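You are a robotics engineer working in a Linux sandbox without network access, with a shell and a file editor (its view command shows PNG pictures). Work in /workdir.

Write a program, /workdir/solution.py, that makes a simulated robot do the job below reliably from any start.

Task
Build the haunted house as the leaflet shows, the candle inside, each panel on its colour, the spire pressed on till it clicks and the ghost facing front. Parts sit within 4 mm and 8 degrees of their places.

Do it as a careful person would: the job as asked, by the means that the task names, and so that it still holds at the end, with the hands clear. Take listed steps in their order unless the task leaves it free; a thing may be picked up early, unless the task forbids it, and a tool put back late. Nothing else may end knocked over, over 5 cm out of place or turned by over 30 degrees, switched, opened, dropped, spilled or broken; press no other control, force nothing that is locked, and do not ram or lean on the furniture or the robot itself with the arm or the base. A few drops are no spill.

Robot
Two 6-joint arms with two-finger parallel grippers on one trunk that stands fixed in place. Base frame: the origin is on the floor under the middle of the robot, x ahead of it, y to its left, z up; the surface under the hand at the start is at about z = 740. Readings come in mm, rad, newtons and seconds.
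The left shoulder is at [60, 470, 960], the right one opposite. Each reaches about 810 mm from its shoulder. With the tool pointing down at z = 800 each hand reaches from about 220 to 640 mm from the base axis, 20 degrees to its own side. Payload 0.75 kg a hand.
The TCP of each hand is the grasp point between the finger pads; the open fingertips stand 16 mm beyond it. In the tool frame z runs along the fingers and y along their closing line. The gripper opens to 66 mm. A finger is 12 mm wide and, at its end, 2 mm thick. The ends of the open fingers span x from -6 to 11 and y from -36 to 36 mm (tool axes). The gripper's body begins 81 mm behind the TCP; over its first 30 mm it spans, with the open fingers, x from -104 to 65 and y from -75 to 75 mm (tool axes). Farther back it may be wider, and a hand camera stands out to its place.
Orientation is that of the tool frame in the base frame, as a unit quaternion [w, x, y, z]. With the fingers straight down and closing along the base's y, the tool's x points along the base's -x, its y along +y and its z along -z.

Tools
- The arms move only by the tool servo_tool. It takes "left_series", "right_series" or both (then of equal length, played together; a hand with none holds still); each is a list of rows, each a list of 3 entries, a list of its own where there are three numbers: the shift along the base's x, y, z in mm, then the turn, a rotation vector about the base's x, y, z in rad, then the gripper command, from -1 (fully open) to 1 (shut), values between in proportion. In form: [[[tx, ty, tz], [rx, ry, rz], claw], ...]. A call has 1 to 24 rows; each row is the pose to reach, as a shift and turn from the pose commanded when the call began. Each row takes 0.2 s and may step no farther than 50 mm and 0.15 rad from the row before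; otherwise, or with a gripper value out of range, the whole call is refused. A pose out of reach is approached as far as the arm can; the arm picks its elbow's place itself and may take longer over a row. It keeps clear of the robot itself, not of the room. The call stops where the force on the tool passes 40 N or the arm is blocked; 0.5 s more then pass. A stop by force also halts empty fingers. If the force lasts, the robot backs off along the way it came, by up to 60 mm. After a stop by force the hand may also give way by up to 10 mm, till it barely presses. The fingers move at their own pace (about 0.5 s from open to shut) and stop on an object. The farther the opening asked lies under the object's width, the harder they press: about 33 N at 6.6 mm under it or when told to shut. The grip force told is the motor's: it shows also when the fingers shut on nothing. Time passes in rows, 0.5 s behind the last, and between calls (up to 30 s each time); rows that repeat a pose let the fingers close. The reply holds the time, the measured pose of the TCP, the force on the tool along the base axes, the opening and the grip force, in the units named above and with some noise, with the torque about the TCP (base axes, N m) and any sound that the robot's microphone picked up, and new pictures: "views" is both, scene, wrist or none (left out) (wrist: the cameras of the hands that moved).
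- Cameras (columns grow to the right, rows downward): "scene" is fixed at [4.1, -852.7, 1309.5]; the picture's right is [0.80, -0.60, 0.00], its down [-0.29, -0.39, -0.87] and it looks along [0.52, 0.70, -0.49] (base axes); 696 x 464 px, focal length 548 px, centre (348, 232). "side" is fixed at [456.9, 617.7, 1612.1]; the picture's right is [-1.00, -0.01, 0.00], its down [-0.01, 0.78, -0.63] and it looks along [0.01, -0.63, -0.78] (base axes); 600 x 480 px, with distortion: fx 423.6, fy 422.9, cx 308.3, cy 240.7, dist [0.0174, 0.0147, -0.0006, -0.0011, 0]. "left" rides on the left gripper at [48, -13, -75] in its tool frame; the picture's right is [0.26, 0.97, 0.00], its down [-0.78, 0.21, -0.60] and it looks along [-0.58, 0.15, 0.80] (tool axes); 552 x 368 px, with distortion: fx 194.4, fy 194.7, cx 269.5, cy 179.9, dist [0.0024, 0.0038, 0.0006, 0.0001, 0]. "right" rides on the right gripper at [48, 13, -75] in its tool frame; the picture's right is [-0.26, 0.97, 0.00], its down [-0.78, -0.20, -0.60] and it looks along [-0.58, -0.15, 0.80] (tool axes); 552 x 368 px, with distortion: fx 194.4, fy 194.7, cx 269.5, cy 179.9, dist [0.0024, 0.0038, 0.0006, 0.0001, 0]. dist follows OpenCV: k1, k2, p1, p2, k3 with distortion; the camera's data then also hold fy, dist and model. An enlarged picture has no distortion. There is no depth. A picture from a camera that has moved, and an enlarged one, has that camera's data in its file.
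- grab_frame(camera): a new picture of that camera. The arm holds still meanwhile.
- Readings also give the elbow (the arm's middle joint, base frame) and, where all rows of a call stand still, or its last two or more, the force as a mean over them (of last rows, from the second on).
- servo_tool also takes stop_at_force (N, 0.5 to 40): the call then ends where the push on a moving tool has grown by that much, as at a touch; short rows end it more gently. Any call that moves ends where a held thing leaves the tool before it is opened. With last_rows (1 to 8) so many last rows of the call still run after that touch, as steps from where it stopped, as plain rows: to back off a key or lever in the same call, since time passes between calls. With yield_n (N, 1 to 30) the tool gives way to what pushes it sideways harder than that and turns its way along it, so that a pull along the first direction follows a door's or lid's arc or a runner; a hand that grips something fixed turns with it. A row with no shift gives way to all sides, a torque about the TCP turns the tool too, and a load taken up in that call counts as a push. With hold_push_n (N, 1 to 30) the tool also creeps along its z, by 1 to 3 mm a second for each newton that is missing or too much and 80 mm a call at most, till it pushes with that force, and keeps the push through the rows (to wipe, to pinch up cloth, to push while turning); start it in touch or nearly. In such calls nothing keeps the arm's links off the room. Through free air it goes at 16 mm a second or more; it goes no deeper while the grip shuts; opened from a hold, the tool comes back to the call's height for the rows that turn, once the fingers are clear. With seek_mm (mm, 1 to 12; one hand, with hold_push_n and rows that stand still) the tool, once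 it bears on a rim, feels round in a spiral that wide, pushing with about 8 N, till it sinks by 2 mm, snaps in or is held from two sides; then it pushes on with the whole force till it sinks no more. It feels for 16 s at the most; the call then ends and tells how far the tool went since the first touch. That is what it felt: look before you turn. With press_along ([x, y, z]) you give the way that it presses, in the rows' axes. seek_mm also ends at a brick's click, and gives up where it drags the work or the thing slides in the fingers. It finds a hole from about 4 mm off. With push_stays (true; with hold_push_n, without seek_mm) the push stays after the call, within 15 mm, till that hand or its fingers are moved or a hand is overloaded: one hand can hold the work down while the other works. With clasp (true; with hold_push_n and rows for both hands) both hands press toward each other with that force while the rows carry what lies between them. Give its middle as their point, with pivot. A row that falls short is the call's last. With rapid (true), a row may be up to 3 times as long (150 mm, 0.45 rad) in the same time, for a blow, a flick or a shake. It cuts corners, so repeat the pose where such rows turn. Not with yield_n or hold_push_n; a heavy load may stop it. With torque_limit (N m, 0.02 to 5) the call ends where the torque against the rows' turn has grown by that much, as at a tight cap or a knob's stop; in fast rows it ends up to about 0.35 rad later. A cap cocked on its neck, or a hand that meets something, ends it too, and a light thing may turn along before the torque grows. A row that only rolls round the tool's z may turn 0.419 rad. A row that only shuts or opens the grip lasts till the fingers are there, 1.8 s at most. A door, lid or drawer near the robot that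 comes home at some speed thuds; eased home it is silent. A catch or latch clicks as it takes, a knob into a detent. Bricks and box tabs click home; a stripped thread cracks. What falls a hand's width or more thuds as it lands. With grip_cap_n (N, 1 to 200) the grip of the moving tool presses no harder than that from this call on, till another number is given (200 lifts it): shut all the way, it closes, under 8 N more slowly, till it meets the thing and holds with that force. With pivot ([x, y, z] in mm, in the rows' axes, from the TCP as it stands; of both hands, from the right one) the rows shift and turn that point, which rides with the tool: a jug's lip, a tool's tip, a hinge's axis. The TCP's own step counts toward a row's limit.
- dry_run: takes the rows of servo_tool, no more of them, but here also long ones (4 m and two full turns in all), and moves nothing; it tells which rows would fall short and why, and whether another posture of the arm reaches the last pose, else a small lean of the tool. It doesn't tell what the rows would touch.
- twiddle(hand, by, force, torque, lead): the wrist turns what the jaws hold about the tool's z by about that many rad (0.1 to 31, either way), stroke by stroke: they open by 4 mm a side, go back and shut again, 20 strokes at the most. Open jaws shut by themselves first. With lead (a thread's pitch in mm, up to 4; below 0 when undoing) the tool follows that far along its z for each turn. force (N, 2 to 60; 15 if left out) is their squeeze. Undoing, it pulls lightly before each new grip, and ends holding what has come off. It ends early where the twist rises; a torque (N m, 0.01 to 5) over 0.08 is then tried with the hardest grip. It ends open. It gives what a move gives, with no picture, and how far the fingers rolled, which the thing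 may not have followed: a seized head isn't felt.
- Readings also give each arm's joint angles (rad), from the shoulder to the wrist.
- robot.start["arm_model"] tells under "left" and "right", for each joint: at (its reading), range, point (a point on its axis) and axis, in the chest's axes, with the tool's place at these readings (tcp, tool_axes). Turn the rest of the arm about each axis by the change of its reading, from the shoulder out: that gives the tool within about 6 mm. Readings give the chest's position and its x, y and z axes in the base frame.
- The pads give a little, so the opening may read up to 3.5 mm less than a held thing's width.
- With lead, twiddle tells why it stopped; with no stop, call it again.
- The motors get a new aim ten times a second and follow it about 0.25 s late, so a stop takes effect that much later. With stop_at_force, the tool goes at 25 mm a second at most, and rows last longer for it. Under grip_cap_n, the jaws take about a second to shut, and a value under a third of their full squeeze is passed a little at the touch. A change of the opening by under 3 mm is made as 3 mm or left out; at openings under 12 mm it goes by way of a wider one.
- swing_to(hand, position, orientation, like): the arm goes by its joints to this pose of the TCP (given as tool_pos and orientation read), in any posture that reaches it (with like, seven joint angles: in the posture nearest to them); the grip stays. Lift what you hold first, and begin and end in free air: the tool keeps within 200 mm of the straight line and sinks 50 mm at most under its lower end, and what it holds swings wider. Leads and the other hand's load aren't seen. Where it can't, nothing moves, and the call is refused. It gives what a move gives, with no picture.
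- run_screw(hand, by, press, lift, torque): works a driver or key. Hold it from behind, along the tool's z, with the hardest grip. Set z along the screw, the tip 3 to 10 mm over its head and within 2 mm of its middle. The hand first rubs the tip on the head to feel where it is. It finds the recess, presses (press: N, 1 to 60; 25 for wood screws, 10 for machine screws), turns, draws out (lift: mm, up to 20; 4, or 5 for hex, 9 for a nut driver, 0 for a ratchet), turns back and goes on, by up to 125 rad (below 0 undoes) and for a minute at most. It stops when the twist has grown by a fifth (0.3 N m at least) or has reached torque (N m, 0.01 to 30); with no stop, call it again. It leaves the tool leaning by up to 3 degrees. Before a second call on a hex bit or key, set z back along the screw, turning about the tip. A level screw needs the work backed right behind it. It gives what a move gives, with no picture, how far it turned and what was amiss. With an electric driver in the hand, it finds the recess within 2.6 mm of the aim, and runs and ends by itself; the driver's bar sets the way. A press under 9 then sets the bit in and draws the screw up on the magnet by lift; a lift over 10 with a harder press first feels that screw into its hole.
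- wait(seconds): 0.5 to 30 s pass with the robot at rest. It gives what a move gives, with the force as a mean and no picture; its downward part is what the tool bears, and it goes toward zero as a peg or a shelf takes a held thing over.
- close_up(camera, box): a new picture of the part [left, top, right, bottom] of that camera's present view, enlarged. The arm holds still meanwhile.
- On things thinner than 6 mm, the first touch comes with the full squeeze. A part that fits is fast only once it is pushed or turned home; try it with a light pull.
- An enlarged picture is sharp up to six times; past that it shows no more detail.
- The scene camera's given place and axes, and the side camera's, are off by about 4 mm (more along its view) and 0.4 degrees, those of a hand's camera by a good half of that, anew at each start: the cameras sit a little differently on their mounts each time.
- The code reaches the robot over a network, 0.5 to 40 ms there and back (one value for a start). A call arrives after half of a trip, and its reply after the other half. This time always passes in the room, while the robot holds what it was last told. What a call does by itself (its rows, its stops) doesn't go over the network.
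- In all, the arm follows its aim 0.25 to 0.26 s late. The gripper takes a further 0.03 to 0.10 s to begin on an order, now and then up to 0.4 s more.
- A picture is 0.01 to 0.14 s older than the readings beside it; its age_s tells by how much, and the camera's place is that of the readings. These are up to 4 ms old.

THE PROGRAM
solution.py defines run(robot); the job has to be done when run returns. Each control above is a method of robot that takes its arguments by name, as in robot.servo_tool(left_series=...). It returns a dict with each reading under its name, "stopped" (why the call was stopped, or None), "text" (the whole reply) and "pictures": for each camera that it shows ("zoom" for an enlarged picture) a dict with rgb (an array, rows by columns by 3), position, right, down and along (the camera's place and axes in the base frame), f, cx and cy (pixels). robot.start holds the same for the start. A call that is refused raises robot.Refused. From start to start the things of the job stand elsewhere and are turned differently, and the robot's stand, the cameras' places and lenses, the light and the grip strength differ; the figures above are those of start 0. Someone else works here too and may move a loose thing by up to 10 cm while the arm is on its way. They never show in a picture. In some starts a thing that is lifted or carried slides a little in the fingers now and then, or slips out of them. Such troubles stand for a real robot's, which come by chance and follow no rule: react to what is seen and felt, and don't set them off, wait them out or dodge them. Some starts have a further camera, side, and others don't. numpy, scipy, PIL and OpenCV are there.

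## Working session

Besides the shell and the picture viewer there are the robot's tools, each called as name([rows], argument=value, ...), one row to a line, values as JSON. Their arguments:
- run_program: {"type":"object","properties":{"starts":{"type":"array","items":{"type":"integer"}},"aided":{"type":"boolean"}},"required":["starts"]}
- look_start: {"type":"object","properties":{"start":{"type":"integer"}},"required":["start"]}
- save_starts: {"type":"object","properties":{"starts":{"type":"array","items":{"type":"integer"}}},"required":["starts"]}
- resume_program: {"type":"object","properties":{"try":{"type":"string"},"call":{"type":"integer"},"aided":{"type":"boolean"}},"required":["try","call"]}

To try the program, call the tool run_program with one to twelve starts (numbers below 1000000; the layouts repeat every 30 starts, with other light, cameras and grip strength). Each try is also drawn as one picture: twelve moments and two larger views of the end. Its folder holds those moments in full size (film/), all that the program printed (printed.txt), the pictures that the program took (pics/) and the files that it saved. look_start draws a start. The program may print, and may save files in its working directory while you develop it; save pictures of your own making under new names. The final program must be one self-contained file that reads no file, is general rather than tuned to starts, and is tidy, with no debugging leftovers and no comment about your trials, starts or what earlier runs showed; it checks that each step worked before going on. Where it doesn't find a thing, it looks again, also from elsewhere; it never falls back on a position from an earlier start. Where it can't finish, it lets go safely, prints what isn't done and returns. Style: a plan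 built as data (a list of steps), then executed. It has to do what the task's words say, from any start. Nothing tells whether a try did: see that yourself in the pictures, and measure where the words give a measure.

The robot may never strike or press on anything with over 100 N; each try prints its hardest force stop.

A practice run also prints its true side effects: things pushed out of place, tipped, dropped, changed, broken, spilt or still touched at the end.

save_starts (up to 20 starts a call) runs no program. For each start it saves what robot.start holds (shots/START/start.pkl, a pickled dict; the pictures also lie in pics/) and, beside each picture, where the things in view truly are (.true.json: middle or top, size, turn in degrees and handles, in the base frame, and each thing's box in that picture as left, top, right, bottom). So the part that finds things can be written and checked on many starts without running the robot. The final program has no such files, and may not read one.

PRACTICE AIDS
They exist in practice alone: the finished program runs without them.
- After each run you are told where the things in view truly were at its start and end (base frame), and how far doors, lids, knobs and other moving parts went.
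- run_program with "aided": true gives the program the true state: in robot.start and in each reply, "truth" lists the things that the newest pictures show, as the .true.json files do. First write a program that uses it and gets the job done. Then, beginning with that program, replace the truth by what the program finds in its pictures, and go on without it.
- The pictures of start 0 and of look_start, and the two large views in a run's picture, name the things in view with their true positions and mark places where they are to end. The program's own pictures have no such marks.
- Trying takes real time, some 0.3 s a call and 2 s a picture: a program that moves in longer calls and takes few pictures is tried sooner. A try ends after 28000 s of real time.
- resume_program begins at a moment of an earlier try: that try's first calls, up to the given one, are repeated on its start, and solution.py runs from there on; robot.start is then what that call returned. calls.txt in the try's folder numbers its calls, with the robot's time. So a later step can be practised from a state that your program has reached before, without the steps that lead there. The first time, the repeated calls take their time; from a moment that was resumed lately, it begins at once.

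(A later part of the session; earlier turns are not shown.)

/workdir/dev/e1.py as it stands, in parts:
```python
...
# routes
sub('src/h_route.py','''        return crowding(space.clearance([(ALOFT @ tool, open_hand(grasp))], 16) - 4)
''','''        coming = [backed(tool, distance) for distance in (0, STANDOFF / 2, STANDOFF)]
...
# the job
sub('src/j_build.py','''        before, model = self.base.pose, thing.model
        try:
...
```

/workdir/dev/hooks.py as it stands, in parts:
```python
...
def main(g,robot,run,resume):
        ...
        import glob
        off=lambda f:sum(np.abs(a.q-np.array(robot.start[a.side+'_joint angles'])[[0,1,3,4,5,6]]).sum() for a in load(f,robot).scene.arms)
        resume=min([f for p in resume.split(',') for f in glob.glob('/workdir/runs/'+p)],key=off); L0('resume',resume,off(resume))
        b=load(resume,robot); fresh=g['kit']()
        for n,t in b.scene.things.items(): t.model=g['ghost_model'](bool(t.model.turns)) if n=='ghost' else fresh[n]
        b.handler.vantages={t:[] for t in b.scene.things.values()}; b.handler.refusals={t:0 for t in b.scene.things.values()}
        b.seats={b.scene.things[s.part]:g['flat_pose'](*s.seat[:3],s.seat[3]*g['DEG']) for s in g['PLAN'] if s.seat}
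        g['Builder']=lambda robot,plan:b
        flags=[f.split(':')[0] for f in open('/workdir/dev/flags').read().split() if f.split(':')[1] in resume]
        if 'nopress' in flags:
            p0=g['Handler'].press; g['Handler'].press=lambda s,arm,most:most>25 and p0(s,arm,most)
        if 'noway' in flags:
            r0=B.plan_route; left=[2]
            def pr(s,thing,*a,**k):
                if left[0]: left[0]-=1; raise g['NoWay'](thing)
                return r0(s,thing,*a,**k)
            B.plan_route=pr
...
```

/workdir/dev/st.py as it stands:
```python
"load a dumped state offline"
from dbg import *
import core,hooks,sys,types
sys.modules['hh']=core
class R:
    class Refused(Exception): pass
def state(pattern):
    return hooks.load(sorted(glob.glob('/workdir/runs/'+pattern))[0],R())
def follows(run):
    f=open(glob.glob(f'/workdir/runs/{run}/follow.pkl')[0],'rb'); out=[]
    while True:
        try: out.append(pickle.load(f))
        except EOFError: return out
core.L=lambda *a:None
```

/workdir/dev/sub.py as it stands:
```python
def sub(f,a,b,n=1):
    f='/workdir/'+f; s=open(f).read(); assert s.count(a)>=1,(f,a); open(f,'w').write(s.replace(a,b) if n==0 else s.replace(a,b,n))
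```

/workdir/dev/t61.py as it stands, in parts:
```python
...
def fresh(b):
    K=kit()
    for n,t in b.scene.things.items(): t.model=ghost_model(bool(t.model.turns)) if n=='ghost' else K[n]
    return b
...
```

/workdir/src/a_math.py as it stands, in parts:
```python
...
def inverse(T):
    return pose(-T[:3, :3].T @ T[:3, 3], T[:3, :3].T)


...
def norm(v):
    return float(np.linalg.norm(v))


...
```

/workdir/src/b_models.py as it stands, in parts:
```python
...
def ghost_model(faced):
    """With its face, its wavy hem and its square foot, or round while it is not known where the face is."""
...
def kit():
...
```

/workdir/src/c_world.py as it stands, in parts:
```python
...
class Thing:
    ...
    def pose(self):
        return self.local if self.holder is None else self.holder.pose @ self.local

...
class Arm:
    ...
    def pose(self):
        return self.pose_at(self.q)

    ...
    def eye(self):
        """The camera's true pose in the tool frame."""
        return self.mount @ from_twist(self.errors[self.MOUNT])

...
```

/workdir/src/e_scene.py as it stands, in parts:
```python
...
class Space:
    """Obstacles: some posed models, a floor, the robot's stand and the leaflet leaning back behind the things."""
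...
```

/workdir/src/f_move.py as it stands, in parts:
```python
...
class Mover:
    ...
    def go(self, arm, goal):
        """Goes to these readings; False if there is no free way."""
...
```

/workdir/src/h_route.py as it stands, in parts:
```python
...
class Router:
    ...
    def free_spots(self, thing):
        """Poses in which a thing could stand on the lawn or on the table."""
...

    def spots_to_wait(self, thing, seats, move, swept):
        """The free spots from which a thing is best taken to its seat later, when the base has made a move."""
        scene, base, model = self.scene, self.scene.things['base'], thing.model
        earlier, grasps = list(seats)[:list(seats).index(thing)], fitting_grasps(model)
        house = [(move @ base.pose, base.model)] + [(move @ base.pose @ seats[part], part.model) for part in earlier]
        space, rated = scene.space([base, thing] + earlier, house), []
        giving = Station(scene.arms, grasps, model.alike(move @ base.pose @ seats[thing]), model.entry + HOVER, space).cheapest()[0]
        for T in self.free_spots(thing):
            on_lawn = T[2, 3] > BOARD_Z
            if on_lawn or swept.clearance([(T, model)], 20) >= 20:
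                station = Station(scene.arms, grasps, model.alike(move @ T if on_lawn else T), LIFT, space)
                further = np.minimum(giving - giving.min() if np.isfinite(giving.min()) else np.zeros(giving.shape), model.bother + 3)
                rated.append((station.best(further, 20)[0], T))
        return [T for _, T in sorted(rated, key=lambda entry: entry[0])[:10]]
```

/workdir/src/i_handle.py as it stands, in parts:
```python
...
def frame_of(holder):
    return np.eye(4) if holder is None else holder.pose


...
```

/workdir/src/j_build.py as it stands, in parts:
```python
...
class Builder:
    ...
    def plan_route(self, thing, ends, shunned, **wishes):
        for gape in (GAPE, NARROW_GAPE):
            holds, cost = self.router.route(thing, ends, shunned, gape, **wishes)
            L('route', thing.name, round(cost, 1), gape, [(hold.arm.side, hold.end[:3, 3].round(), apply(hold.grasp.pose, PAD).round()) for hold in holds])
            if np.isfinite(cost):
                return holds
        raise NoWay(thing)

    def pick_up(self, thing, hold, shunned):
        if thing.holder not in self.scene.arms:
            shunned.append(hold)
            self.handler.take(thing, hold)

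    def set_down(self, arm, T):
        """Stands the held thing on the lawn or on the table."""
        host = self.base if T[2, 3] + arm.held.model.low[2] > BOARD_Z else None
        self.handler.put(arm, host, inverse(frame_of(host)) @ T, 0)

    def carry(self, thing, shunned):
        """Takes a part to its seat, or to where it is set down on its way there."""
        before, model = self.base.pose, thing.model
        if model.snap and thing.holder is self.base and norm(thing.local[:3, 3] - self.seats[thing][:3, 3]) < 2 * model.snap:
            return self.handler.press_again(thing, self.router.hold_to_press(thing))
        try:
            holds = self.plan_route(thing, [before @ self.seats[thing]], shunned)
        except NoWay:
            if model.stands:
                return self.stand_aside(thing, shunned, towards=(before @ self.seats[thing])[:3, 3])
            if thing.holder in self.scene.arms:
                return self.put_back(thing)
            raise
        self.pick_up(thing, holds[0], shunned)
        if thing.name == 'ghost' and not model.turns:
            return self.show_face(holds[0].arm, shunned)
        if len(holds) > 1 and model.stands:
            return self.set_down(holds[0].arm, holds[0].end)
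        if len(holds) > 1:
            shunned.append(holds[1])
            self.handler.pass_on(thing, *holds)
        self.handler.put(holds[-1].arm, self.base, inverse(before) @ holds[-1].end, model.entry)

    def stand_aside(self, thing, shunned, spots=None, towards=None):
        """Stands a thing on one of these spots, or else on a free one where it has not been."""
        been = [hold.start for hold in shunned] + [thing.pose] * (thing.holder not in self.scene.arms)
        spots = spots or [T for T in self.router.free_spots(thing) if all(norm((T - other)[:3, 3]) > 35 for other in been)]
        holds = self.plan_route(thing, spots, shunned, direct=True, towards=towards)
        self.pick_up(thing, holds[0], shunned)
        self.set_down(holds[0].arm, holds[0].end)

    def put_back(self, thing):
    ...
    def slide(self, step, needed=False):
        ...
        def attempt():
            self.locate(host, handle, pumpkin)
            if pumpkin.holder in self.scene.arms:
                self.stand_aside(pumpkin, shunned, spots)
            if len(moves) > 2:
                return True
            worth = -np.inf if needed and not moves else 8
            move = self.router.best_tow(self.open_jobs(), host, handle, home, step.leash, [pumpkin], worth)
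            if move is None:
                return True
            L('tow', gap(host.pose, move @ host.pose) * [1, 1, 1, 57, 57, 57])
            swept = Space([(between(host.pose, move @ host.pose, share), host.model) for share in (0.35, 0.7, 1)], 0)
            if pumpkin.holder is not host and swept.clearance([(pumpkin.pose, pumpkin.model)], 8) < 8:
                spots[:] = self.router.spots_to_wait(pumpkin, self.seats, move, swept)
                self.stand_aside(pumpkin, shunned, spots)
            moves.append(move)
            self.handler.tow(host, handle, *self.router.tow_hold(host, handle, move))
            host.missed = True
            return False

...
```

```bash
cd /workdir; cat > /tmp/ed.py <<'EOF'
import sys; sys.path.insert(0,'/workdir/dev')
from sub import sub
sub('src/h_route.py','''    def spots_to_wait(self, thing, seats, move, swept):
        """The free spots from which a thing is best taken to its seat later, when the base has made a move."""''',
'''    def spots_to_wait(self, thing, seats, move=np.eye(4), swept=Space([]), relay=np.inf):
        """The free spots from which a thing is best taken to its seat later, when the base has made a move.

        It costs a relay where that cannot be done in one go.
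        """''')
sub('src/h_route.py','np.zeros(giving.shape), model.bother + 3)','np.zeros(giving.shape), relay)')
sub('src/h_route.py','''        return [T for _, T in sorted(rated, key=lambda entry: entry[0])[:10]]''',
'''        return [T for cost, T in sorted(rated, key=lambda entry: entry[0])[:10] if cost <= relay + 20]''')
sub('src/j_build.py','''self.router.spots_to_wait(pumpkin, self.seats, move, swept)''','''self.router.spots_to_wait(pumpkin, self.seats, move, swept, pumpkin.model.bother + 3)''')
EOF
grep -rl "route pumpkin inf 6\|route ghost inf 6\|route candle inf 6\|route spire inf 6" runs/03*/log.txt runs/02[6-9]*/log.txt | while read f; do echo $f $(grep -E -c "route (pumpkin|ghost|candle|spire) inf 6" $f) $(grep -E -o "route [a-z]+ inf 6" $f | sort | uniq -c); done
```

```text
runs/032_start149/log.txt 1 1 route ghost inf 6
runs/032_start154/log.txt 11 11 route ghost inf 6
runs/033_start154/log.txt 1 1 route ghost inf 6
runs/034_start172/log.txt 6 6 route pumpkin inf 6
```

```bash
cd /workdir; sed -i 's/ if cost <= relay + 20\]/ if np.isfinite(cost)]/' /tmp/ed.py; cat >> /tmp/ed.py <<'EOF'
sub('src/j_build.py','''                return self.stand_aside(thing, shunned, towards=(before @ self.seats[thing])[:3, 3])
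''','''                return self.detour(thing, shunned, (before @ self.seats[thing])[:3, 3])
''')
sub('src/j_build.py','''    def stand_aside(self, thing, shunned, spots=None, towards=None):
        """Stands a thing on one of these spots, or else on a free one where it has not been."""
        been = [hold.start for hold in shunned] + [thing.pose] * (thing.holder not in self.scene.arms)
        spots = spots or [T for T in self.router.free_spots(thing) if all(norm((T - other)[:3, 3]) > 35 for other in been)]
        holds = self.plan_route(thing, spots, shunned, direct=True, towards=towards)
        self.pick_up(thing, holds[0], shunned)
        self.set_down(holds[0].arm, holds[0].end)
''','''    def untried(self, thing, shunned, spots):
        """The spots where a thing has not stood yet."""
        been = [hold.start for hold in shunned] + [thing.pose] * (thing.holder not in self.scene.arms)
        return [T for T in spots if all(norm((T - other)[:3, 3]) > 35 for other in been)]

    def stand_aside(self, thing, shunned, spots=None, direct=True, towards=None):
        """Stands a thing on one of these spots or on the way to one, or else on any free one."""
        spots = spots or self.untried(thing, shunned, self.router.free_spots(thing))
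        holds = self.plan_route(thing, spots, shunned, direct=direct, towards=towards)
        self.pick_up(thing, holds[0], shunned)
        self.set_down(holds[0].arm, holds[0].end)

    def detour(self, thing, shunned, seat):
        """Takes a thing that has no way to its seat towards a spot that has one, or else just nearer."""
        try:
            spots = self.untried(thing, shunned, self.router.spots_to_wait(thing, self.seats))
            self.stand_aside(thing, shunned, spots, direct=False, towards=seat)
        except NoWay:
            self.stand_aside(thing, shunned, towards=seat)
''')
EOF
python /tmp/ed.py; cd dev; cat > t94.py <<'EOF'
from st import *
import time
for pat,name in (('034_start172/state/*install_pumpkin.pkl','pumpkin'),('033_start154/state/*install_ghost.pkl','ghost'),('032_start149/state/*install_ghost.pkl','ghost')):
    b=state(pat); fresh=core.kit()
    for n,t in b.scene.things.items(): t.model=core.ghost_model(bool(t.model.turns)) if n=='ghost' else fresh[n]
    t=b.scene.things[name]; print(pat,t.pose[:3,3].round(),t.pose[2,2].round(2),t.model.turns); sh=[]
    def pick(thing,hold,shunned): shunned.append(hold); print('   take',hold.arm.side,hold.start[:3,3].round())
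    def down(arm,T):
        host=b.base if T[2,3]+t.model.low[2]>core.BOARD_Z else None
        t.holder=host; t.local=core.inverse(core.frame_of(host))@T; print('   down',arm.side,T[:3,3].round())
    b.pick_up=pick; b.set_down=down
    for k in range(6):
        t0=time.time()
        try:
            h=b.plan_route(t,[b.base.pose@b.seats[t]],sh); print('  route',[(x.arm.side,x.end[:3,3].round()) for x in h]); break
        except core.NoWay:
            try: b.detour(t,sh,(b.base.pose@b.seats[t])[:3,3])
            except core.NoWay: print('none'); break
        print('  t',round(time.time()-t0,1))
EOF
python t94.py
```

```text
034_start172/state/*install_pumpkin.pkl [ 425. -195.  740.] 1.0 0
   take right [ 425. -195.  740.]
   down right [ 371. -130.  740.]
  t 7.1
  route [('left', array([424., 181., 772.])), ('left', array([449.,  33., 772.]))]
033_start154/state/*install_ghost.pkl [ 516. -495.  758.] -0.14 0
   take right [ 516. -495.  758.]
   down right [417. -64. 784.]
  t 4.4
  route [('right', array([527.,   0., 752.])), ('left', array([413., 145., 772.]))]
032_start149/state/*install_ghost.pkl [ 530. -502.  758.] -0.11 1
   take right [ 530. -502.  758.]
   down right [589.  30. 752.]
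  t 7.8
  route [('left', array([539.,  30., 752.])), ('left', array([373., 120., 772.]))]
```

```bash
cd /workdir; cat src/a_math.py src/b_models.py
```

```text
"""Builds the haunted house kit with two soft arms and their hand cameras.

Every thing is modelled as convex solids. Their outlines are fitted to the hand cameras' pictures,
and one Kalman filter holds the things' poses together with the arms' calibration. The job itself
is the list PLAN at the end of this file. Lengths are in mm, angles in rad unless named degrees.
"""
import contextlib
import functools
import heapq
import itertools
from dataclasses import dataclass

import cv2
import numpy as np
from scipy.spatial import ConvexHull
from scipy.spatial.transform import Rotation

DEG = np.pi / 180
UP = np.array([0.0, 0.0, 1.0])


class Trouble(Exception):
    """A step did not work out; the thing that it names, if any, has to be looked for again."""

    def __init__(self, text, thing=None):
        super().__init__(text)
        self.thing = thing


class Stuck(Exception):
    """The job cannot go on."""


class NoWay(Trouble):
    """No hand can take a thing to where it is wanted."""

    def __init__(self, thing):
        super().__init__(f'there is no way to move the {thing.name}', thing)


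class Lost(Trouble):
    """A thing is not where it is believed to be."""

    def __init__(self, thing):
        super().__init__(f'the {thing.name} is not where it was', thing)


# ---------------------------------------------------------------- poses

def rot_x(a):
    c, s = np.cos(a), np.sin(a)
    return np.array([[1, 0, 0], [0, c, -s], [0, s, c]])


def rot_y(a):
    c, s = np.cos(a), np.sin(a)
    return np.array([[c, 0, s], [0, 1, 0], [-s, 0, c]])


def rot_z(a):
    c, s = np.cos(a), np.sin(a)
    return np.array([[c, -s, 0], [s, c, 0], [0, 0, 1]])


def rotation(vector):
    return cv2.Rodrigues(np.asarray(vector, float))[0]


def rotvec(R):
    return Rotation.from_matrix(R).as_rotvec()


def pose(p=(0, 0, 0), R=np.eye(3)):
    T = np.eye(4)
    T[:3, :3], T[:3, 3] = R, p
    return T


def flat_pose(x, y, z, yaw=0.0):
    return pose((x, y, z), rot_z(yaw))


def flat_poses(places, yaws):
    T = np.tile(np.eye(4), (len(places), 1, 1))
    T[:, :3, 3] = places
    T[:, 0, 0] = T[:, 1, 1] = np.cos(yaws)
    T[:, 1, 0], T[:, 0, 1] = np.sin(yaws), -np.sin(yaws)
    return T


def inverse(T):
    return pose(-T[:3, :3].T @ T[:3, 3], T[:3, :3].T)


def apply(T, points):
    return np.asarray(points) @ T[:3, :3].T + T[:3, 3]


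def raised(T, height):
    return pose(height * UP) @ T


def yaw_of(T):
    return np.arctan2(T[1, 0], T[0, 0])


def from_twist(x):
    return pose(x[:3], rotation(x[3:]))


def to_twist(T):
    return np.r_[T[:3, 3], rotvec(T[:3, :3])]


def gap(A, B):
    """The shift and the turn from pose A to pose B, in the axes they are given in."""
    return np.r_[B[:3, 3] - A[:3, 3], rotvec(B[:3, :3] @ A[:3, :3].T)]


def between(A, B, share):
    x = gap(A, B) * share
    return pose(A[:3, 3] + x[:3], rotation(x[3:]) @ A[:3, :3])


def adjoint(T):
    """Maps a twist in the frame T to the frame that T is given in."""
    A = np.zeros((6, 6))
    A[:3, :3] = A[3:, 3:] = T[:3, :3]
    A[:3, 3:] = np.cross(T[:3, 3], T[:3, :3].T).T
    return A


def unit(v):
    return v / (np.linalg.norm(v, axis=-1, keepdims=True) + 1e-12)


def norm(v):
    return float(np.linalg.norm(v))


def spread(shift, lift, tilt, turn):
    """Standard deviations of a pose: sideways and upward in mm, tilt and turn in degrees."""
    return np.array([shift, shift, lift, tilt * DEG, tilt * DEG, turn * DEG])


def tool_axes(heading, tilt):
    """The tool pointing down, then tilted so that its fingers lean towards the heading."""
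    return rot_z(heading) @ rot_y(np.pi - tilt)


# ---------------------------------------------------------------- solids

BLACK_LEVEL = 14.0


def log_colour(rgb):
    return np.log(np.asarray(rgb, float) + BLACK_LEVEL)


class Solid:
    """A convex piece of a thing, with its colour; without one it only hides and obstructs."""

    def __init__(self, points, colour=None, sharp=True):
        points = np.asarray(points, float)
        hull = ConvexHull(points)
        faces = hull.equations
        self.planes = faces[np.unique(faces.round(5), axis=0, return_index=True)[1]]
        self.corners = points[hull.vertices]
        self.middle, self.half = (self.corners.min(0) + self.corners.max(0)) / 2, np.ptp(self.corners, axis=0) / 2
        self.radius = np.linalg.norm(self.corners - self.middle, axis=1).max()
        self.colour = None if colour is None else log_colour(colour)
        self.sharp = sharp
        ends, normals = [], []
        for i, triangle in enumerate(hull.simplices):
            for k, j in enumerate(hull.neighbors[i]):
                if j > i and faces[i, :3] @ faces[j, :3] < 0.99999:
                    a, b = points[np.delete(triangle, k)]
                    marks = np.linspace(a, b, int(norm(b - a) / 15) + 2)
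                    ends += zip(marks, marks[1:])
                    normals += [faces[[i, j], :3]] * (len(marks) - 1)
        self.ends, self.normals = np.array(ends), np.array(normals)
        self.triangles, self.triangle_normals = points[hull.simplices], faces[:, :3]

    def distance(self, points):
        """How far the points lie outside at the least; negative inside."""
        return (points @ self.planes[:, :3].T + self.planes[:, 3]).max(-1)

    def ridges(self, spacing):
        """The corners, and points along the sharp edges."""
        sharp = (self.normals[:, 0] * self.normals[:, 1]).sum(1) < 0.85
        return np.concatenate([self.corners] + [np.linspace(a, b, int(norm(b - a) / spacing) + 2) for a, b in self.ends[sharp]])

    def hit(self, eye, rays):
        """The distance along each ray to this solid (inf for a miss), and the normal there."""
        slope = rays @ self.planes[:, :3].T
        reach = -(self.planes[:, :3] @ eye + self.planes[:, 3]) / np.where(slope == 0, 1e-12, slope)
        entries = np.where(slope < 0, reach, -np.inf)
        enter, leave = entries.max(1), np.where(slope >= 0, reach, np.inf).min(1)
        return (np.where((enter < leave) & (leave > 0), np.maximum(enter, 0), np.inf),
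                self.planes[entries.argmax(1), :3])


def block(size, z0, z1, colour=None, at=(0, 0), sharp=True):
    return loft([(z0, *size), (z1, *size)], colour, at, sharp)


def loft(sections, colour=None, at=(0, 0), sharp=True):
    """The hull of rectangles (z, length, width)."""
    return Solid([(at[0] + i * a / 2, at[1] + j * b / 2, z)
                  for z, a, b in sections for i in (-1, 1) for j in (-1, 1)], colour, sharp)


def lathe(rings, colour=None, at=(0, 0), squash=1.0, sides=24, sharp=True):
    """The hull of circles (z, radius)."""
    turns = np.arange(sides) * 2 * np.pi / sides
    grow = 2 / (1 + np.cos(np.pi / sides))
    return Solid([(at[0] + r * grow * np.cos(t), at[1] + squash * r * grow * np.sin(t), z)
                  for z, r in rings for t in turns], colour, sharp)


def slab(outline, thickness, colour=None, y=0.0, sharp=True):
    """An upright board with this outline (x, z)."""
    return Solid([(x, y + j * thickness / 2, z) for x, z in outline for j in (-1, 1)], colour, sharp)


def skin(solids, spacing):
    """Points spread over the outside of the solids, with their normals and their solids' numbers."""
    points, normals, owners = [], [], []
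    random = np.random.default_rng(0)
    for k, solid in enumerate(solids):
        a, b, c = solid.triangles.transpose(1, 0, 2)
        area = np.linalg.norm(np.cross(b - a, c - a), axis=1) / 2
        count = max(4, int(area.sum() / spacing ** 2))
        pick = np.searchsorted(area.cumsum(), (np.arange(count) + 0.5) / count * area.sum())
        weights = random.dirichlet(np.ones(3), count)
        p, n = np.einsum('ij,ijk->ik', weights, solid.triangles[pick]), solid.triangle_normals[pick]
        outside = np.ones(count, bool)
        for other in solids:
            if other is not solid:
                outside &= other.distance(p + 0.01 * n) > 0
        points.append(p[outside])
        normals.append(n[outside])
        owners.append(np.full(outside.sum(), k))
    return np.concatenate(points), np.concatenate(normals), np.concatenate(owners)


# ---------------------------------------------------------------- the kit

TABLE_Z, BOARD_Z, LAWN_Z = 740.0, 760.0, 772.0
TABLE = (185, 176, 145)
LAWN, HOLE, STONE, WOOD = (112, 121, 82), (32, 33, 23), (192, 185, 162), (192, 161, 110)
ORANGE, GREEN, YELLOW, PURPLE = (232, 133, 48), (125, 185, 78), (238, 203, 55), (155, 106, 175)
BLACK, SLATE, BARK, WHITE = (62, 59, 55), (86, 79, 86), (106, 82, 64), (215, 210, 190)
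GOLD, RIND, WAX, FLAME = (223, 174, 70), (235, 115, 42), (226, 220, 189), (255, 205, 90)


@dataclass(eq=False)
class Model:
    """A thing's shape, with z up from the plane that it sits on when it is in its place."""
    solids: list
    turns: int = 1          # in how many turns about z it looks the same; 0 if it is round
    entry: float = 0.0      # how far it goes down from the first touch until it sits
    grasps: list = ()       # more of them follow from its turns
    leans: tuple = (0,)     # by how many degrees about its x it is tipped when it rests on a flat top
    stands: bool = False    # whether it can be set down on the way
    bother: float = 3.5     # what it costs to change hands or grasps on the way
    snap: float = 0.0       # how much of its way down it has to be pressed
    tips: list = ()         # grasps from which the fingers bear on it from above

    def __post_init__(self):
        self.corners = np.concatenate([solid.corners for solid in self.solids])
        self.low, self.high = self.corners.min(0), self.corners.max(0)
        self.middle = (self.low + self.high) / 2
        self.radius = np.linalg.norm(self.corners - self.middle, axis=1).max()
        self.foot = self.corners[self.corners[:, 2] < self.low[2] + 0.5]

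    def cloud(self):
        cloud = np.concatenate([skin(self.solids, 7)[0]] + [solid.ridges(3.5) for solid in self.solids])
        return cloud[np.unique(np.round(cloud / 3), axis=0, return_index=True)[1]]

    def rests(self):
        """Its poses at rest on the plane z = 0, with its middle over the origin."""
        turned = [pose(R=rot_x(lean * DEG)) @ pose(-self.middle) for lean in self.leans]
        return [raised(T, -apply(T, self.corners)[:, 2].min()) for T in turned]

    def alike(self, T, if_round=18):
        """The poses in which it looks as it does in this one."""
        count = self.turns or if_round
        return np.array([T @ flat_pose(0, 0, 0, 2 * np.pi * k / count) for k in range(count)])


@dataclass(eq=False)
class Grasp:
    pose: np.ndarray        # of the tool, in the thing's frame
    width: float
    cost: float


def grasps(spots, width, tilts=range(-70, 71, 10), headings=(0,), cost=0.0, short=0.0):
    """Grasps with the pads on these spots (x, z), or some mm short; the fingers close level and across the heading."""
    found = []
    for (x, z), heading, tilt in itertools.product(spots, headings, tilts):
        R = tool_axes(heading * DEG, tilt * DEG)
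        found.append(Grasp(pose(np.array([x, 0, z]) - R @ (PAD + short * UP), R), width, cost + 0.3 * (tilt < -5)))
    return found


PAD = np.array([2.5, 0.0, 7.0])


def tenon(length, width, depth, colour, chamfer=2.0):
    return loft([(-depth, length - 2 * chamfer, width - 2 * chamfer), (3 - depth, length, width), (0, length, width)], colour)


def holes(size, places, z=0.0):
    return [block(size, z - 1, z + 0.02, HOLE, at) for at in places]


def base_model():
    solids = [block((280, 220), -32, 0, LAWN), lathe([(-1, 19.8), (0.02, 19.8)], (57, 61, 42), (0, 40), sides=32),
              lathe([(0, 3), (7, 3), (11, 1.5)], (173, 150, 100), (-50, -56), sides=12, sharp=False)]
    solids += holes((12.8, 12.8), [(-50, -10), (50, -10), (-50, 90), (50, 90), (106, -25.6)])
    solids += holes((20.8, 6.8), [(-108, 40)]) + holes((56.8, 6.8), [(-85, -95), (85, -95)])
    solids += [block((76, 10), -1, 0.3, ORANGE, (0, -10)), block((76, 10), -1, 0.3, GREEN, (0, 90)),
               block((10, 76), -1, 0.3, YELLOW, (-50, 40)), block((10, 76), -1, 0.3, PURPLE, (50, 40))]
    solids += [lathe([(-1, 11), (0.3, 11)], STONE, at, squash=8.5 / 11)
               for at in ((3, -34.5), (-3, -55.5), (3, -76.5), (-3, -97.5))]
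    return Model(solids)


def candle_model():
    return Model([lathe([(0, 17), (2, 19), (34.5, 19), (36, 17.5)], WAX, sides=32),
                  lathe([(36, 2.1), (42, 4.2), (50, 2.4), (55, 0.4)], FLAME, sides=12)],
                 0, 14, grasps([(0, 28)], 38), (0, 90), stands=True)


def post_model():
    return Model([block((20, 20), 0, 100, BLACK), tenon(12, 12, 13, BLACK),
                  lathe([(100, 4), (106, 4), (113, 1.9)], BLACK, sides=16)],
                 4, 13, grasps([(0, 76)], 20) + grasps([(0, 88)], 20, cost=0.6)
                 + grasps([(0, 55)], 20, (-70, -55, -40, 40, 55, 70), cost=0.6, short=5), (0, 90), bother=6)


def panel_model(colour):
    return Model([loft([(0, 85, 2), (3, 89, 4), (99, 89, 4)], colour)],
                 2, 100, grasps([(-18, 63), (0, 63), (18, 63)], 4, range(-40, 41, 10)) + grasps([(-18, 73), (18, 73)], 4, cost=0.4)
                 + grasps([(-16, 85), (16, 85)], 4, cost=1) + grasps([(-35, 85), (35, 85)], 4, cost=1.8), bother=8)


def ceiling_model():
    solids = [block((130, 130), 0, 6, WOOD), loft([(6, 16, 16), (63, 16, 16), (69, 10.2, 10.2)], WOOD),
              lathe([(69, 3.9), (83, 3.9), (88, 2)], WOOD, sides=16)]
    solids += [lathe([(5, 5), (6.02, 5)], (95, 80, 60), (x, y), sides=16) for x in (-50, 50) for y in (-50, 50)]
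    return Model(solids, 4, 13, grasps([(0, 42)], 16), bother=15)


def roof_model():
    return Model([loft([(0, 148, 148), (46, 32, 32)], SLATE), block((32, 32), 46, 70, BLACK)] + holes((16.8, 16.8), [(0, 0)], 70),
                 4, 82, grasps([(0, 59)], 32), bother=15)


def spire_model():
    return Model([lathe([(0, 11.7), (14.5, 12), (18, 9.5), (22.5, 3.7)], GOLD), lathe([(22.5, 3.7), (40, 1.2)], GOLD, sides=12)],
                 0, 13, grasps([(0, 15.5)], 24), (0, 90), stands=True, snap=4, tips=grasps([(0, 33)], 7, range(-50, 51, 10), short=3))


def pumpkin_model():
    body = [(0, 12), (1.5, 15), (7, 18.7), (13, 20.3), (20, 20.3), (27, 18.7), (31.5, 15), (32.6, 11)]
    return Model([lathe(body, RIND), lathe([(32.6, 2.9), (40, 2)], (60, 65, 35), sides=8)],
                 0, 12, grasps([(0, 17)], 41, short=2) + grasps([(0, 18)], 41, cost=4, short=7), (0, 90), stands=True)


FACE = np.array([(-4.5, -13.5, 39.3), (4.5, -13.5, 39.3), (0, -14.4, 29.2)])


@functools.lru_cache(None)
def ghost_model(faced):
    """With its face, its wavy hem and its square foot, or round while it is not known where the face is."""
    solids = [lathe([(12, 15.2), (35, 14), (42, 13.2), (48, 11.2), (52.5, 6.6), (54.3, 2.5)], WHITE)]
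    if faced:
        fold = np.r_[lathe([(0, 16.1), (14, 15)]).corners, [(17.9, 0, 0), (-17.9, 0, 0)]]
        solids += [Solid(fold @ rot_z(k * np.pi / 4), WHITE) for k in range(4)] + [block((12, 12), -12, 0, WHITE, sharp=False)]
        solids += [Solid(apply(pose(at, rot_x(np.pi / 2)), lathe([(-0.4, r), (0.4, r)], sides=12).corners), HOLE)
                   for at, r in zip(FACE, (1.9, 1.9, 2.3))]
    else:
        solids += [lathe([(0, 17), (14, 15)], WHITE, sharp=False), lathe([(-12, 5), (0, 7)], WHITE, sides=12, sharp=False)]
    headings = range(0, 360, 15) if faced else (0,)
    return Model(solids, int(faced), 12, grasps([(0, 30)], 28, range(-105, 106, 15), headings, short=3), (0, 97),
                 stands=True, bother=5)


def tree_model():
    outlines = [[(-15.8, 0), (15.8, 0), (7, 20.5), (-7, 20.5)], [(-7, 20.5), (7, 20.5), (4.3, 80), (-4.3, 80)],
                [(-4.3, 80), (4.3, 80), (0, 115)]]
    for branch in ([(5.9, 44.5), (18.6, 52), (26.7, 71.5), (5.4, 55)], [(4.8, 69.5), (14.5, 76.5), (20.3, 96), (4.3, 80)]):
        outlines += [branch, [(-x, z) for x, z in branch]]
    return Model([slab(outline, 6, BARK) for outline in outlines] + [tenon(20, 6, 13, BARK, 1.5)], 2, 13,
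                 grasps([(0, 52), (0, 75)], 6) + grasps([(-11, 84), (11, 84)], 6, cost=0.5)
                 + grasps([(0, 97)], 6, range(-50, 51, 10), cost=1.5)
                 + grasps([(0, 30)], 6, (-60, -50, -40, 40, 50, 60, 70), cost=0.3)
                 + grasps([(0, 31)], 13, (-70, -60, 60, 70, 80), (90,), cost=1, short=2))


def fence_model():
    solids = [block((80, 6), 0, 5, WHITE), block((80, 6), 20.7, 25.7, WHITE), tenon(56, 6, 13, WHITE, 1.5)]
    solids += [loft([(0, 8.2, 5.8), (33.3, 8.2, 5.8), (39.5, 0.4, 5.8)], WHITE, (x, 0)) for x in (np.arange(6) - 2.5) * 14.05]
    return Model(solids, 2, 13, grasps([(0, 23)], 6) + grasps([(-14, 23), (14, 23)], 6, cost=0.35)
                 + grasps([(-28, 23), (28, 23)], 6, cost=0.9))


def post_rack_model():
    return Model([block((230, 120), -20, 0, WOOD, (0, -35))] + holes((12.8, 12.8), [(x, 0) for x in (-87, -29, 29, 87)] + [(57, -67)]))


def panel_rack_model():
    return Model([block((248, 190), -20, 0, WOOD)] + holes((89.8, 4.8), [(-62, y) for y in (-72, -24, 24, 72)])
                 + holes((56.8, 6.8), [(62, -72), (62, 0)]) + holes((20.8, 6.8), [(62, 72)]))


def kit():
    post, fence = post_model(), fence_model()
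    return {'base': base_model(), 'post rack': post_rack_model(), 'panel rack': panel_rack_model(),
            'post 1': post, 'post 2': post, 'post 3': post, 'post 4': post, 'fence 1': fence, 'fence 2': fence,
            'yellow panel': panel_model(YELLOW), 'green panel': panel_model(GREEN),
            'orange panel': panel_model(ORANGE), 'purple panel': panel_model(PURPLE),
            'roof': roof_model(), 'ceiling': ceiling_model(), 'tree': tree_model(), 'spire': spire_model(),
            'pumpkin': pumpkin_model(), 'candle': candle_model(), 'ghost': ghost_model(False)}


RACKED = {
    'post rack': {**{f'post {k + 1}': (58 * k - 87, 0, 0) for k in range(4)}, 'spire': (-56, -68, 0)},
    'panel rack': {'purple panel': (-62, -72, -14), 'green panel': (-62, -24, -14), 'orange panel': (-62, 24, -14),
                   'yellow panel': (-62, 72, -14), 'fence 1': (62, -72, 0), 'fence 2': (62, 0, 0), 'tree': (62, 72, 0)}}
SPARE_HOLE = (57, -67, 0)


@functools.lru_cache(None)
def fingers_model(opening):
    sections = ((17, (-3, 8.5), 2), (-42, (-25, 30), 22), (-77, (-20, 24), 25))
    return Model([Solid([(x, side * (opening / 2 + y), z) for z, xs, thickness in sections for x in xs for y in (0, thickness)])
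                  for side in (-1, 1)])


@functools.lru_cache(None)
def hand_model(opening):
    boxes = [((-23, 16), (-76, 76), (-77, -96)), ((38, 66), (-26, 26), (-64, -91)),
             ((-105, -25), (-24, 24), (-93, -136)), ((-33, 33), (-33, 33), (-96, -230))]
    return Model(fingers_model(opening).solids + [Solid(list(itertools.product(*box))) for box in boxes])


FOREARM = Model([block((60, 60), 0, 300)])
```

```bash
cd /workdir; cat src/c_world.py
```

```text
# ---------------------------------------------------------------- what is known

class Belief:
    """One Kalman filter over the errors of all arms and things."""

    def __init__(self):
        self.cover = np.zeros((0, 0))
        self.members = []

    def enrol(self, member, deviations):
        n, k = len(self.cover), len(deviations)
        self.cover = np.pad(self.cover, (0, k))
        member.span = np.arange(n, n + k)
        self.members.append(member)
        self.loosen(member.span, np.diag(np.square(deviations)))

    def fade(self, span, keep):
        self.cover[span, :] *= keep
        self.cover[:, span] *= keep

    def transform(self, span, A):
        self.cover[span, :] = A @ self.cover[span, :]
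        self.cover[:, span] = self.cover[:, span] @ A.T

    def loosen(self, span, cover):
        self.cover[np.ix_(span, span)] += cover

    def correct(self, H, measured, information, noise):
        """Takes in a measured twist H x, known with this information and this further noise."""
        S = H @ self.cover @ H.T + noise
        weight = np.linalg.solve(np.eye(6) + information @ S, information)
        lever = self.cover @ H.T
        step = lever @ weight @ measured
        self.cover = self.cover - lever @ weight @ lever.T
        self.cover = (self.cover + self.cover.T) / 2 + np.diag((0.03 * step) ** 2)
        for member in self.members:
            member.absorb(step[member.span])


class Thing:
    """A rigid thing, posed relative to its holder: the room (None), another thing or an arm."""

    def __init__(self, belief, name, model):
        self.belief, self.name, self.model = belief, name, model
        self.holder, self.local, self.placed = None, np.eye(4), False
        self.home, self.missed, self.fast = None, False, False
        self.haunts = {}    # by host, a spot in which it may sit
        belief.enrol(self, np.zeros(6))

    @property
    def pose(self):
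        return self.local if self.holder is None else self.holder.pose @ self.local

    @property
    def found(self):
        return self.placed and (not isinstance(self.holder, Thing) or self.holder.found)

    def put(self, holder, local, deviations):
        self.holder, self.local, self.placed = holder, local, True
        self.belief.fade(self.span, 0)
        self.loosen(deviations)

    def loosen(self, deviations):
        """Adds doubt about its pose, given in its holder's axes; in a hand it turns about the pads."""
        A = adjoint(inverse(self.local) @ pose(PAD if isinstance(self.holder, Arm) else self.local[:3, 3]))
        self.belief.loosen(self.span, A @ np.diag(np.square(deviations)) @ A.T)

    def hand_to(self, holder, deviations):
        self.put(holder, self.pose if holder is None else inverse(holder.pose) @ self.pose, deviations)

    def count_as(self, T):
        """Takes the one of its alike poses that is nearest to T for its pose."""
        turn = min(self.model.alike(np.eye(4)), key=lambda turn: norm(gap(self.pose @ turn, T)[3:]))
        self.local = self.local @ turn
        self.belief.transform(self.span, adjoint(inverse(turn)))

    def absorb(self, step):
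        self.local = self.local @ from_twist(step)

    def jacobian(self):
        """How the filter's errors move this thing, as twists in the base frame."""
        J = np.zeros((6, len(self.belief.cover))) if self.holder is None else self.holder.jacobian()
        J[:, self.span] = adjoint(self.pose)
        return J


# ---------------------------------------------------------------- the arms

class Chain:
    """An arm's nominal kinematics: waist, shoulder, elbow, forearm roll, wrist pitch and roll."""

    def __init__(self, model, chest):
        real = [0, 1, 3, 4, 5, 6]
        points, at = np.array(model['point']), np.array(model['at'])[real]
        self.limits = np.array(model['range'])[real]
        self.shoulder = points[1] + chest
        self.sign = np.sign(model['axis'][0][2])
        self.upper = (rot_z(self.sign * at[0]) @ rot_y(at[1])).T @ (points[3] - points[1]) * [1, 0, 1]
        self.lean = np.arctan2(self.upper[0], self.upper[2])
        self.fore = norm(points[5] - points[3])
        self.hand = norm(np.array(model['tcp']) - points[5])

    def links(self, q):
        """The tool's pose, a point on each joint's axis with the axis, and the forearm's pose."""
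        s = self.sign
        A = rot_z(s * q[0])
        elbow = self.shoulder + A @ rot_y(q[1]) @ self.upper
        B = A @ rot_y(q[1] + q[2])
        wrist = elbow + B[:, 2] * self.fore
        C = B @ rot_z(s * q[3])
        R = C @ rot_y(q[4]) @ rot_z(s * q[5])
        return (pose(wrist + R[:, 2] * self.hand, R),
                np.array([self.shoulder, self.shoulder, elbow, wrist, wrist, wrist]),
                np.array([s * UP, A[:, 1], A[:, 1], s * B[:, 2], C[:, 1], s * R[:, 2]]), pose(elbow, C))

    def forward(self, q):
        return self.links(q)[0]

    def jacobian(self, q, point):
        """The shift of a point that rides with the tool, and the tool's turn, for each joint."""
        _, pivots, axes, _ = self.links(q)
        return np.c_[np.cross(axes, point - pivots), axes].T

    def angles(self, T):
        """The joint angles for tool poses, with the elbow up and the wrist bent forward."""
        w = T[..., :3, 3] - T[..., :3, 2] * self.hand - self.shoulder
        upper, s = norm(self.upper), self.sign
        bend = np.arccos(np.clip(((w * w).sum(-1) - upper ** 2 - self.fore ** 2) / (2 * upper * self.fore), -1, 1))
        heading = np.arctan2(w[..., 1], w[..., 0])
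        pitch = (np.arctan2(np.hypot(w[..., 0], w[..., 1]), w[..., 2])
                 - np.arctan2(self.fore * np.sin(bend), upper + self.fore * np.cos(bend)))
        ch, sh, cp, sp = (f(a)[..., None] for a in (heading, pitch + bend) for f in (np.cos, np.sin))
        ahead = ch * T[..., 0, :3] + sh * T[..., 1, :3]
        x, y, z = cp * ahead - sp * T[..., 2, :3], ch * T[..., 1, :3] - sh * T[..., 0, :3], sp * ahead + cp * T[..., 2, :3]
        return np.stack([s * heading, pitch - self.lean, bend + self.lean, s * np.arctan2(y[..., 2], x[..., 2]),
                         np.arccos(np.clip(z[..., 2], -1, 1)), s * np.arctan2(z[..., 1], -z[..., 0])], -1)

    def strain(self, q):
        """How awkward postures are: stretched, near a singular wrist or twisted; inf beyond the limits."""
        bend, pitch = q[..., 2] - self.lean, q[..., 4]
        allowed = ((q > self.limits[:, 0] + 0.1) & (q < self.limits[:, 1] - [0.1, 0.06, 0.1, 0.1, 0.1, 0.1])).all(-1)
        allowed &= (bend > 0.2) & (pitch > 0.22) & (pitch < 1.85 + 0.4 * np.cos(q[..., 5]))
        cost = sum((np.maximum(short, 0) / size) ** 2 for short, size in ((0.8 - bend, 0.3), (0.55 - bend, 0.12), (0.7 - pitch, 0.3)))
        return np.where(allowed, cost + 0.08 * q[..., 3] ** 2 + 0.04 * q[..., 5] ** 2, np.inf)

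    def within(self, q):
        """The nearest posture that is not stretched, singular or at a limit."""
        low, high = self.limits.T + [[0.08], [-0.05]]
        low[2], low[4], high[4] = self.lean + 0.15, 0.2, 1.9 + 0.4 * np.cos(q[5])
        return np.clip(q, low, high)

    def weight(self, q):
        """Roughly the torque of the arm's own weight on each joint, in N m."""
        T, pivots, axes, _ = self.links(q)
        shoulder, elbow, wrist = pivots[1:4]
        masses = [(0.8, shoulder + 0.7 * (elbow - shoulder), 2), (0.73, elbow + 0.63 * (wrist - elbow), 4),
                  (0.9, apply(T, (-5, 0, -120)), 6)]
        torque = np.zeros(6)
        for mass, centre, joints in masses:
            arm = centre - pivots[:joints]
            torque[:joints] += 9.81e-3 * mass * (arm[:, 0] * axes[:joints, 1] - arm[:, 1] * axes[:joints, 0])
        return torque


class Arm:
    """One arm: its readings, what it truly does, and moves that make up for its joints' friction."""

    ZERO, SAG, SLACK, STAND, MOUNT = (slice(k, k + 6) for k in range(0, 30, 6))
    SLACK_SIZE = np.array([1.2, 0.8, 0.8, 1.5, 1.5, 2.0]) * 1e-3
    STIFFNESS = np.array([210.0, 220.0, 300.0, 68.0, 70.0, 25.0])

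    def __init__(self, robot, belief, side):
        self.robot, self.belief, self.side, self.mate = robot, belief, side, None
        start = robot.start
        model = start['arm_model'][side]
        self.chain = Chain(model, np.array(start['chest position']))
        self.flank = np.sign(self.chain.shoulder[1])
        self.errors = np.zeros(30)
        belief.enrol(self, np.r_[np.array([1.2, 0.6, 0.6, 3, 3, 3]) * DEG, 0, 5e-4, 1e-3, 5e-3, 5e-3, 5e-3,
                                 self.SLACK_SIZE, spread(4, 3, 0.3, 0), spread(1.8, 1.8, 0.25, 0.25)])
        self.lens = start['pictures'][side]
        self.read(start)
        self.q = np.array(model['at'])[[0, 1, 3, 4, 5, 6]]
        self.mount = inverse(self.chain.forward(self.q)) @ camera_pose(self.lens)
        self.command = self.chain.forward(self.q)
        self.in_step = False
        self.claw, self.stopped, self.clicked = -1.0, None, False
        self.held, self.held_width, self.grip = None, 0.0, None
        self.balance = np.zeros(3)

    # what it truly does

    def read(self, reply):
        side = self.side
        self.opening, self.grip_force = reply[side + '_opening'], reply[side + '_grip_force']
        self.force = np.array(reply.get(side + '_mean force', reply[side + '_ft_force']))
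        self.q = np.array(reply[side + '_joint angles'])[[0, 1, 3, 4, 5, 6]]
        self.refine(pose(reply[side + '_tool_pos'],
                         Rotation.from_quat(np.roll(reply[side + '_orientation'], -1)).as_matrix()), 1e-3)

    def refine(self, T, angle_noise):
        """Sharpens the rounded joint readings by the tool pose that was read with them."""
        scale = np.r_[[1 / 0.1] * 3, [1 / angle_noise] * 3]
        J = self.chain.jacobian(self.q, T[:3, 3]) * scale[:, None]
        miss = gap(self.chain.forward(self.q), T) * scale
        self.q = self.q + np.linalg.solve(J.T @ J + np.eye(6) / 1e-3 ** 2, J.T @ miss)

    def true_angles(self, q):
        e = self.errors
        return q + e[self.ZERO] + e[self.SLACK] + e[self.SAG] * self.chain.weight(q)

    def stand(self):
        return pose(self.chain.shoulder) @ from_twist(self.errors[self.STAND]) @ pose(-self.chain.shoulder)

    def pose_at(self, q):
        return self.stand() @ self.chain.forward(self.true_angles(q))

    @property
    def pose(self):
        return self.pose_at(self.q)

    def body(self, q, opening=None):
        """The posed models of the hand and the forearm at these readings."""
        hand, _, _, forearm = self.chain.links(self.true_angles(q))
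        stand = self.stand()
        return [(stand @ hand, hand_model(round(self.opening if opening is None else opening))), (stand @ forearm, FOREARM)]

    @property
    def eye(self):
        """The camera's true pose in the tool frame."""
        return self.mount @ from_twist(self.errors[self.MOUNT])

    def absorb(self, step):
        self.errors += step

    def jacobian(self, of_camera=False):
        J = np.zeros((6, len(self.belief.cover)))
        joints = self.chain.jacobian(self.true_angles(self.q), np.zeros(3))
        J[:, self.span] = np.c_[joints, joints * self.chain.weight(self.q), joints, adjoint(pose(self.chain.shoulder)),
                                adjoint(self.pose @ self.eye) * of_camera]
        return J

    def posture(self, T):
        """The readings at which the tool truly has this pose."""
        angles = self.chain.angles(inverse(self.stand()) @ T)
        return 2 * angles - self.true_angles(angles)

    def postures(self, poses):
        """Roughly the readings for many tool poses."""
        return self.chain.angles(inverse(self.stand()) @ poses) - self.errors[self.ZERO]

    def strain(self, poses):
        return self.chain.strain(self.postures(poses))

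    def forearm_at(self, T):
        return self.chain.links(self.chain.angles(T))[3], FOREARM

    # moving

    def band(self, q):
        """How far each joint reads off its command while it rises (row 0) and falls (row 1)."""
        w = self.chain.weight(q)
        return 1e-3 * np.array([[-2.5, -3.2 + 1.1 * w[1], -0.5, -3 + 8 * w[3], -4.7 + 8 * w[4], -3],
                                [2.5, 5.7 + 4.9 * w[1], 13.5, 2.3 + 8 * w[3], 3.4 + 8 * w[4], 2.6]])

    def lag(self):
        """How far each joint reads off its command now."""
        J = self.chain.jacobian(self.q, self.command[:3, 3])
        scale = np.r_[1, 1, 1, 200, 200, 200]
        lag = np.zeros(6)
        for _ in range(3):
            miss = gap(self.command, self.chain.forward(self.q - lag)) * scale
            lag += np.linalg.solve((J.T * scale ** 2) @ J + 25 * np.eye(6), (J.T * scale) @ miss)
        return lag

    def moved(self, reply):
        before = self.q
        self.read(reply)
        keep = np.exp(-np.abs(self.q - before).max() / 0.15) * 0.9
        span = self.span[self.SLACK]
        self.errors[self.SLACK] *= keep
        self.belief.fade(span, keep)
        self.belief.loosen(span, np.diag(self.SLACK_SIZE ** 2 * (1 - keep ** 2)))
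        self.stopped = reply['stopped']
        self.clicked |= any(sound in reply['text'] for sound in ('snap', 'click'))
        for arm in (self, self.mate) if self.stopped else ():
            arm.read(reply)
            arm.command, arm.in_step = arm.chain.forward(arm.q), False
        if self.held and (self.opening < 1 or 'left the tool' in (self.stopped or '')):
            thing, self.held = self.held, None
            thing.hand_to(None, np.zeros(6))
            thing.placed = False
            raise Trouble(f'the {thing.name} slipped out')

    def get_in_step(self):
        """Rows count from the commanded pose, which a stop of either arm leaves unknown; a swing on the spot sets it anew."""
        T = self.chain.forward(self.q - self.band(self.q).mean(0))
        try:
            reply = self.robot.swing_to(hand=self.side, position=T[:3, 3].tolist(), like=np.insert(self.q, 2, 0).tolist(),
                                        orientation=np.roll(Rotation.from_matrix(T[:3, :3]).as_quat(), 1).tolist())
        except self.robot.Refused:
            return
        self.command, self.in_step = T, True
        self.moved(reply)

    def play(self, commands, claws=None, **options):
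        """Sends commanded tool poses as rows; False if the robot stopped them."""
        claws = [self.claw] * len(commands) if claws is None else claws
        rows, last = [], self.command
        for T, claw in zip(commands, claws):
            x = gap(last, T)
            parts = int(max(norm(x[:3]) / 48, norm(x[3:]) / 0.14)) + 1
            rows += [(between(last, T, (k + 1) / parts), claw) for k in range(parts)]
            last = T
        for first in range(0, len(rows), 20):
            series = [[*np.reshape(gap(self.command, T), (2, 3)).tolist(), float(claw)] for T, claw in rows[first:first + 20]]
            reply = self.robot.servo_tool(**{self.side + '_series': series}, **options)
            self.command, self.claw = rows[first:first + 20][-1]
            self.moved(reply)
            if self.stopped:
                return False
        return True

    def follow(self, path, free=True, push=np.zeros(3), rest=1):
        """Leads the joints through these readings, each one ahead by its friction and by a push."""
        lag = self.lag()
        if not self.in_step:
            band = self.band(self.q)
            lag = np.clip(lag, band[0], band[1]) if free else lag
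            self.command = self.chain.forward(self.q - lag)
        path = np.array([self.q] + list(path))
        ways, commands = np.zeros(6), []
        for k in range(1, len(path)):
            ahead = path[min(k + 2, len(path) - 1)] - path[k - 1]
            ways = np.where(np.abs(ahead) > 6e-4, np.sign(ahead), ways)
            band = self.band(path[k])
            wanted = np.where(ways > 0, band[0], np.where(ways < 0, band[1], np.clip(lag, band[0], band[1])))
            if k == 1 and np.abs(wanted - lag).max() > 8e-3:
                commands.append(self.chain.forward(path[0] - lag - 0.9 * (wanted - lag)))
            lag = wanted
            give = self.chain.jacobian(path[k], self.chain.forward(path[k])[:3, 3])[:3].T @ push / 1e3 / self.STIFFNESS
            commands.append(self.chain.forward(path[k] - lag + give))
        done = self.play(commands + commands[-1:] * rest)
        if free and np.abs(self.q - path[-1]).max() > 0.03:
            self.in_step = False
        return done

    def line(self, goal, step, start=None):
        """Readings along the straight line to a true pose, or None where it can't be followed."""
        q = self.q if start is None else start
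        origin = self.pose_at(q)
        x = gap(origin, goal)
        count = int(max(norm(x[:3]), norm(x[3:]) * 250) / step) + 1
        path = []
        for k in range(count):
            last, q = q, self.posture(between(origin, goal, (k + 1) / count))
            if q[2] < self.chain.lean + 0.05 or np.abs(q - last).max() > 0.5:
                return None
            path.append(q)
        return path

    def glide(self, goal, step=12.0, **options):
        path = self.line(goal, step)
        if path is None:
            raise Trouble(f'the {self.side} arm cannot follow its line')
        return self.follow(path, **options)

    def fingers(self, opening, rows=2):
        claw = float(np.clip(1 - opening / 33, -1, 1))
        self.play([self.command] * rows, [claw] * rows)
```

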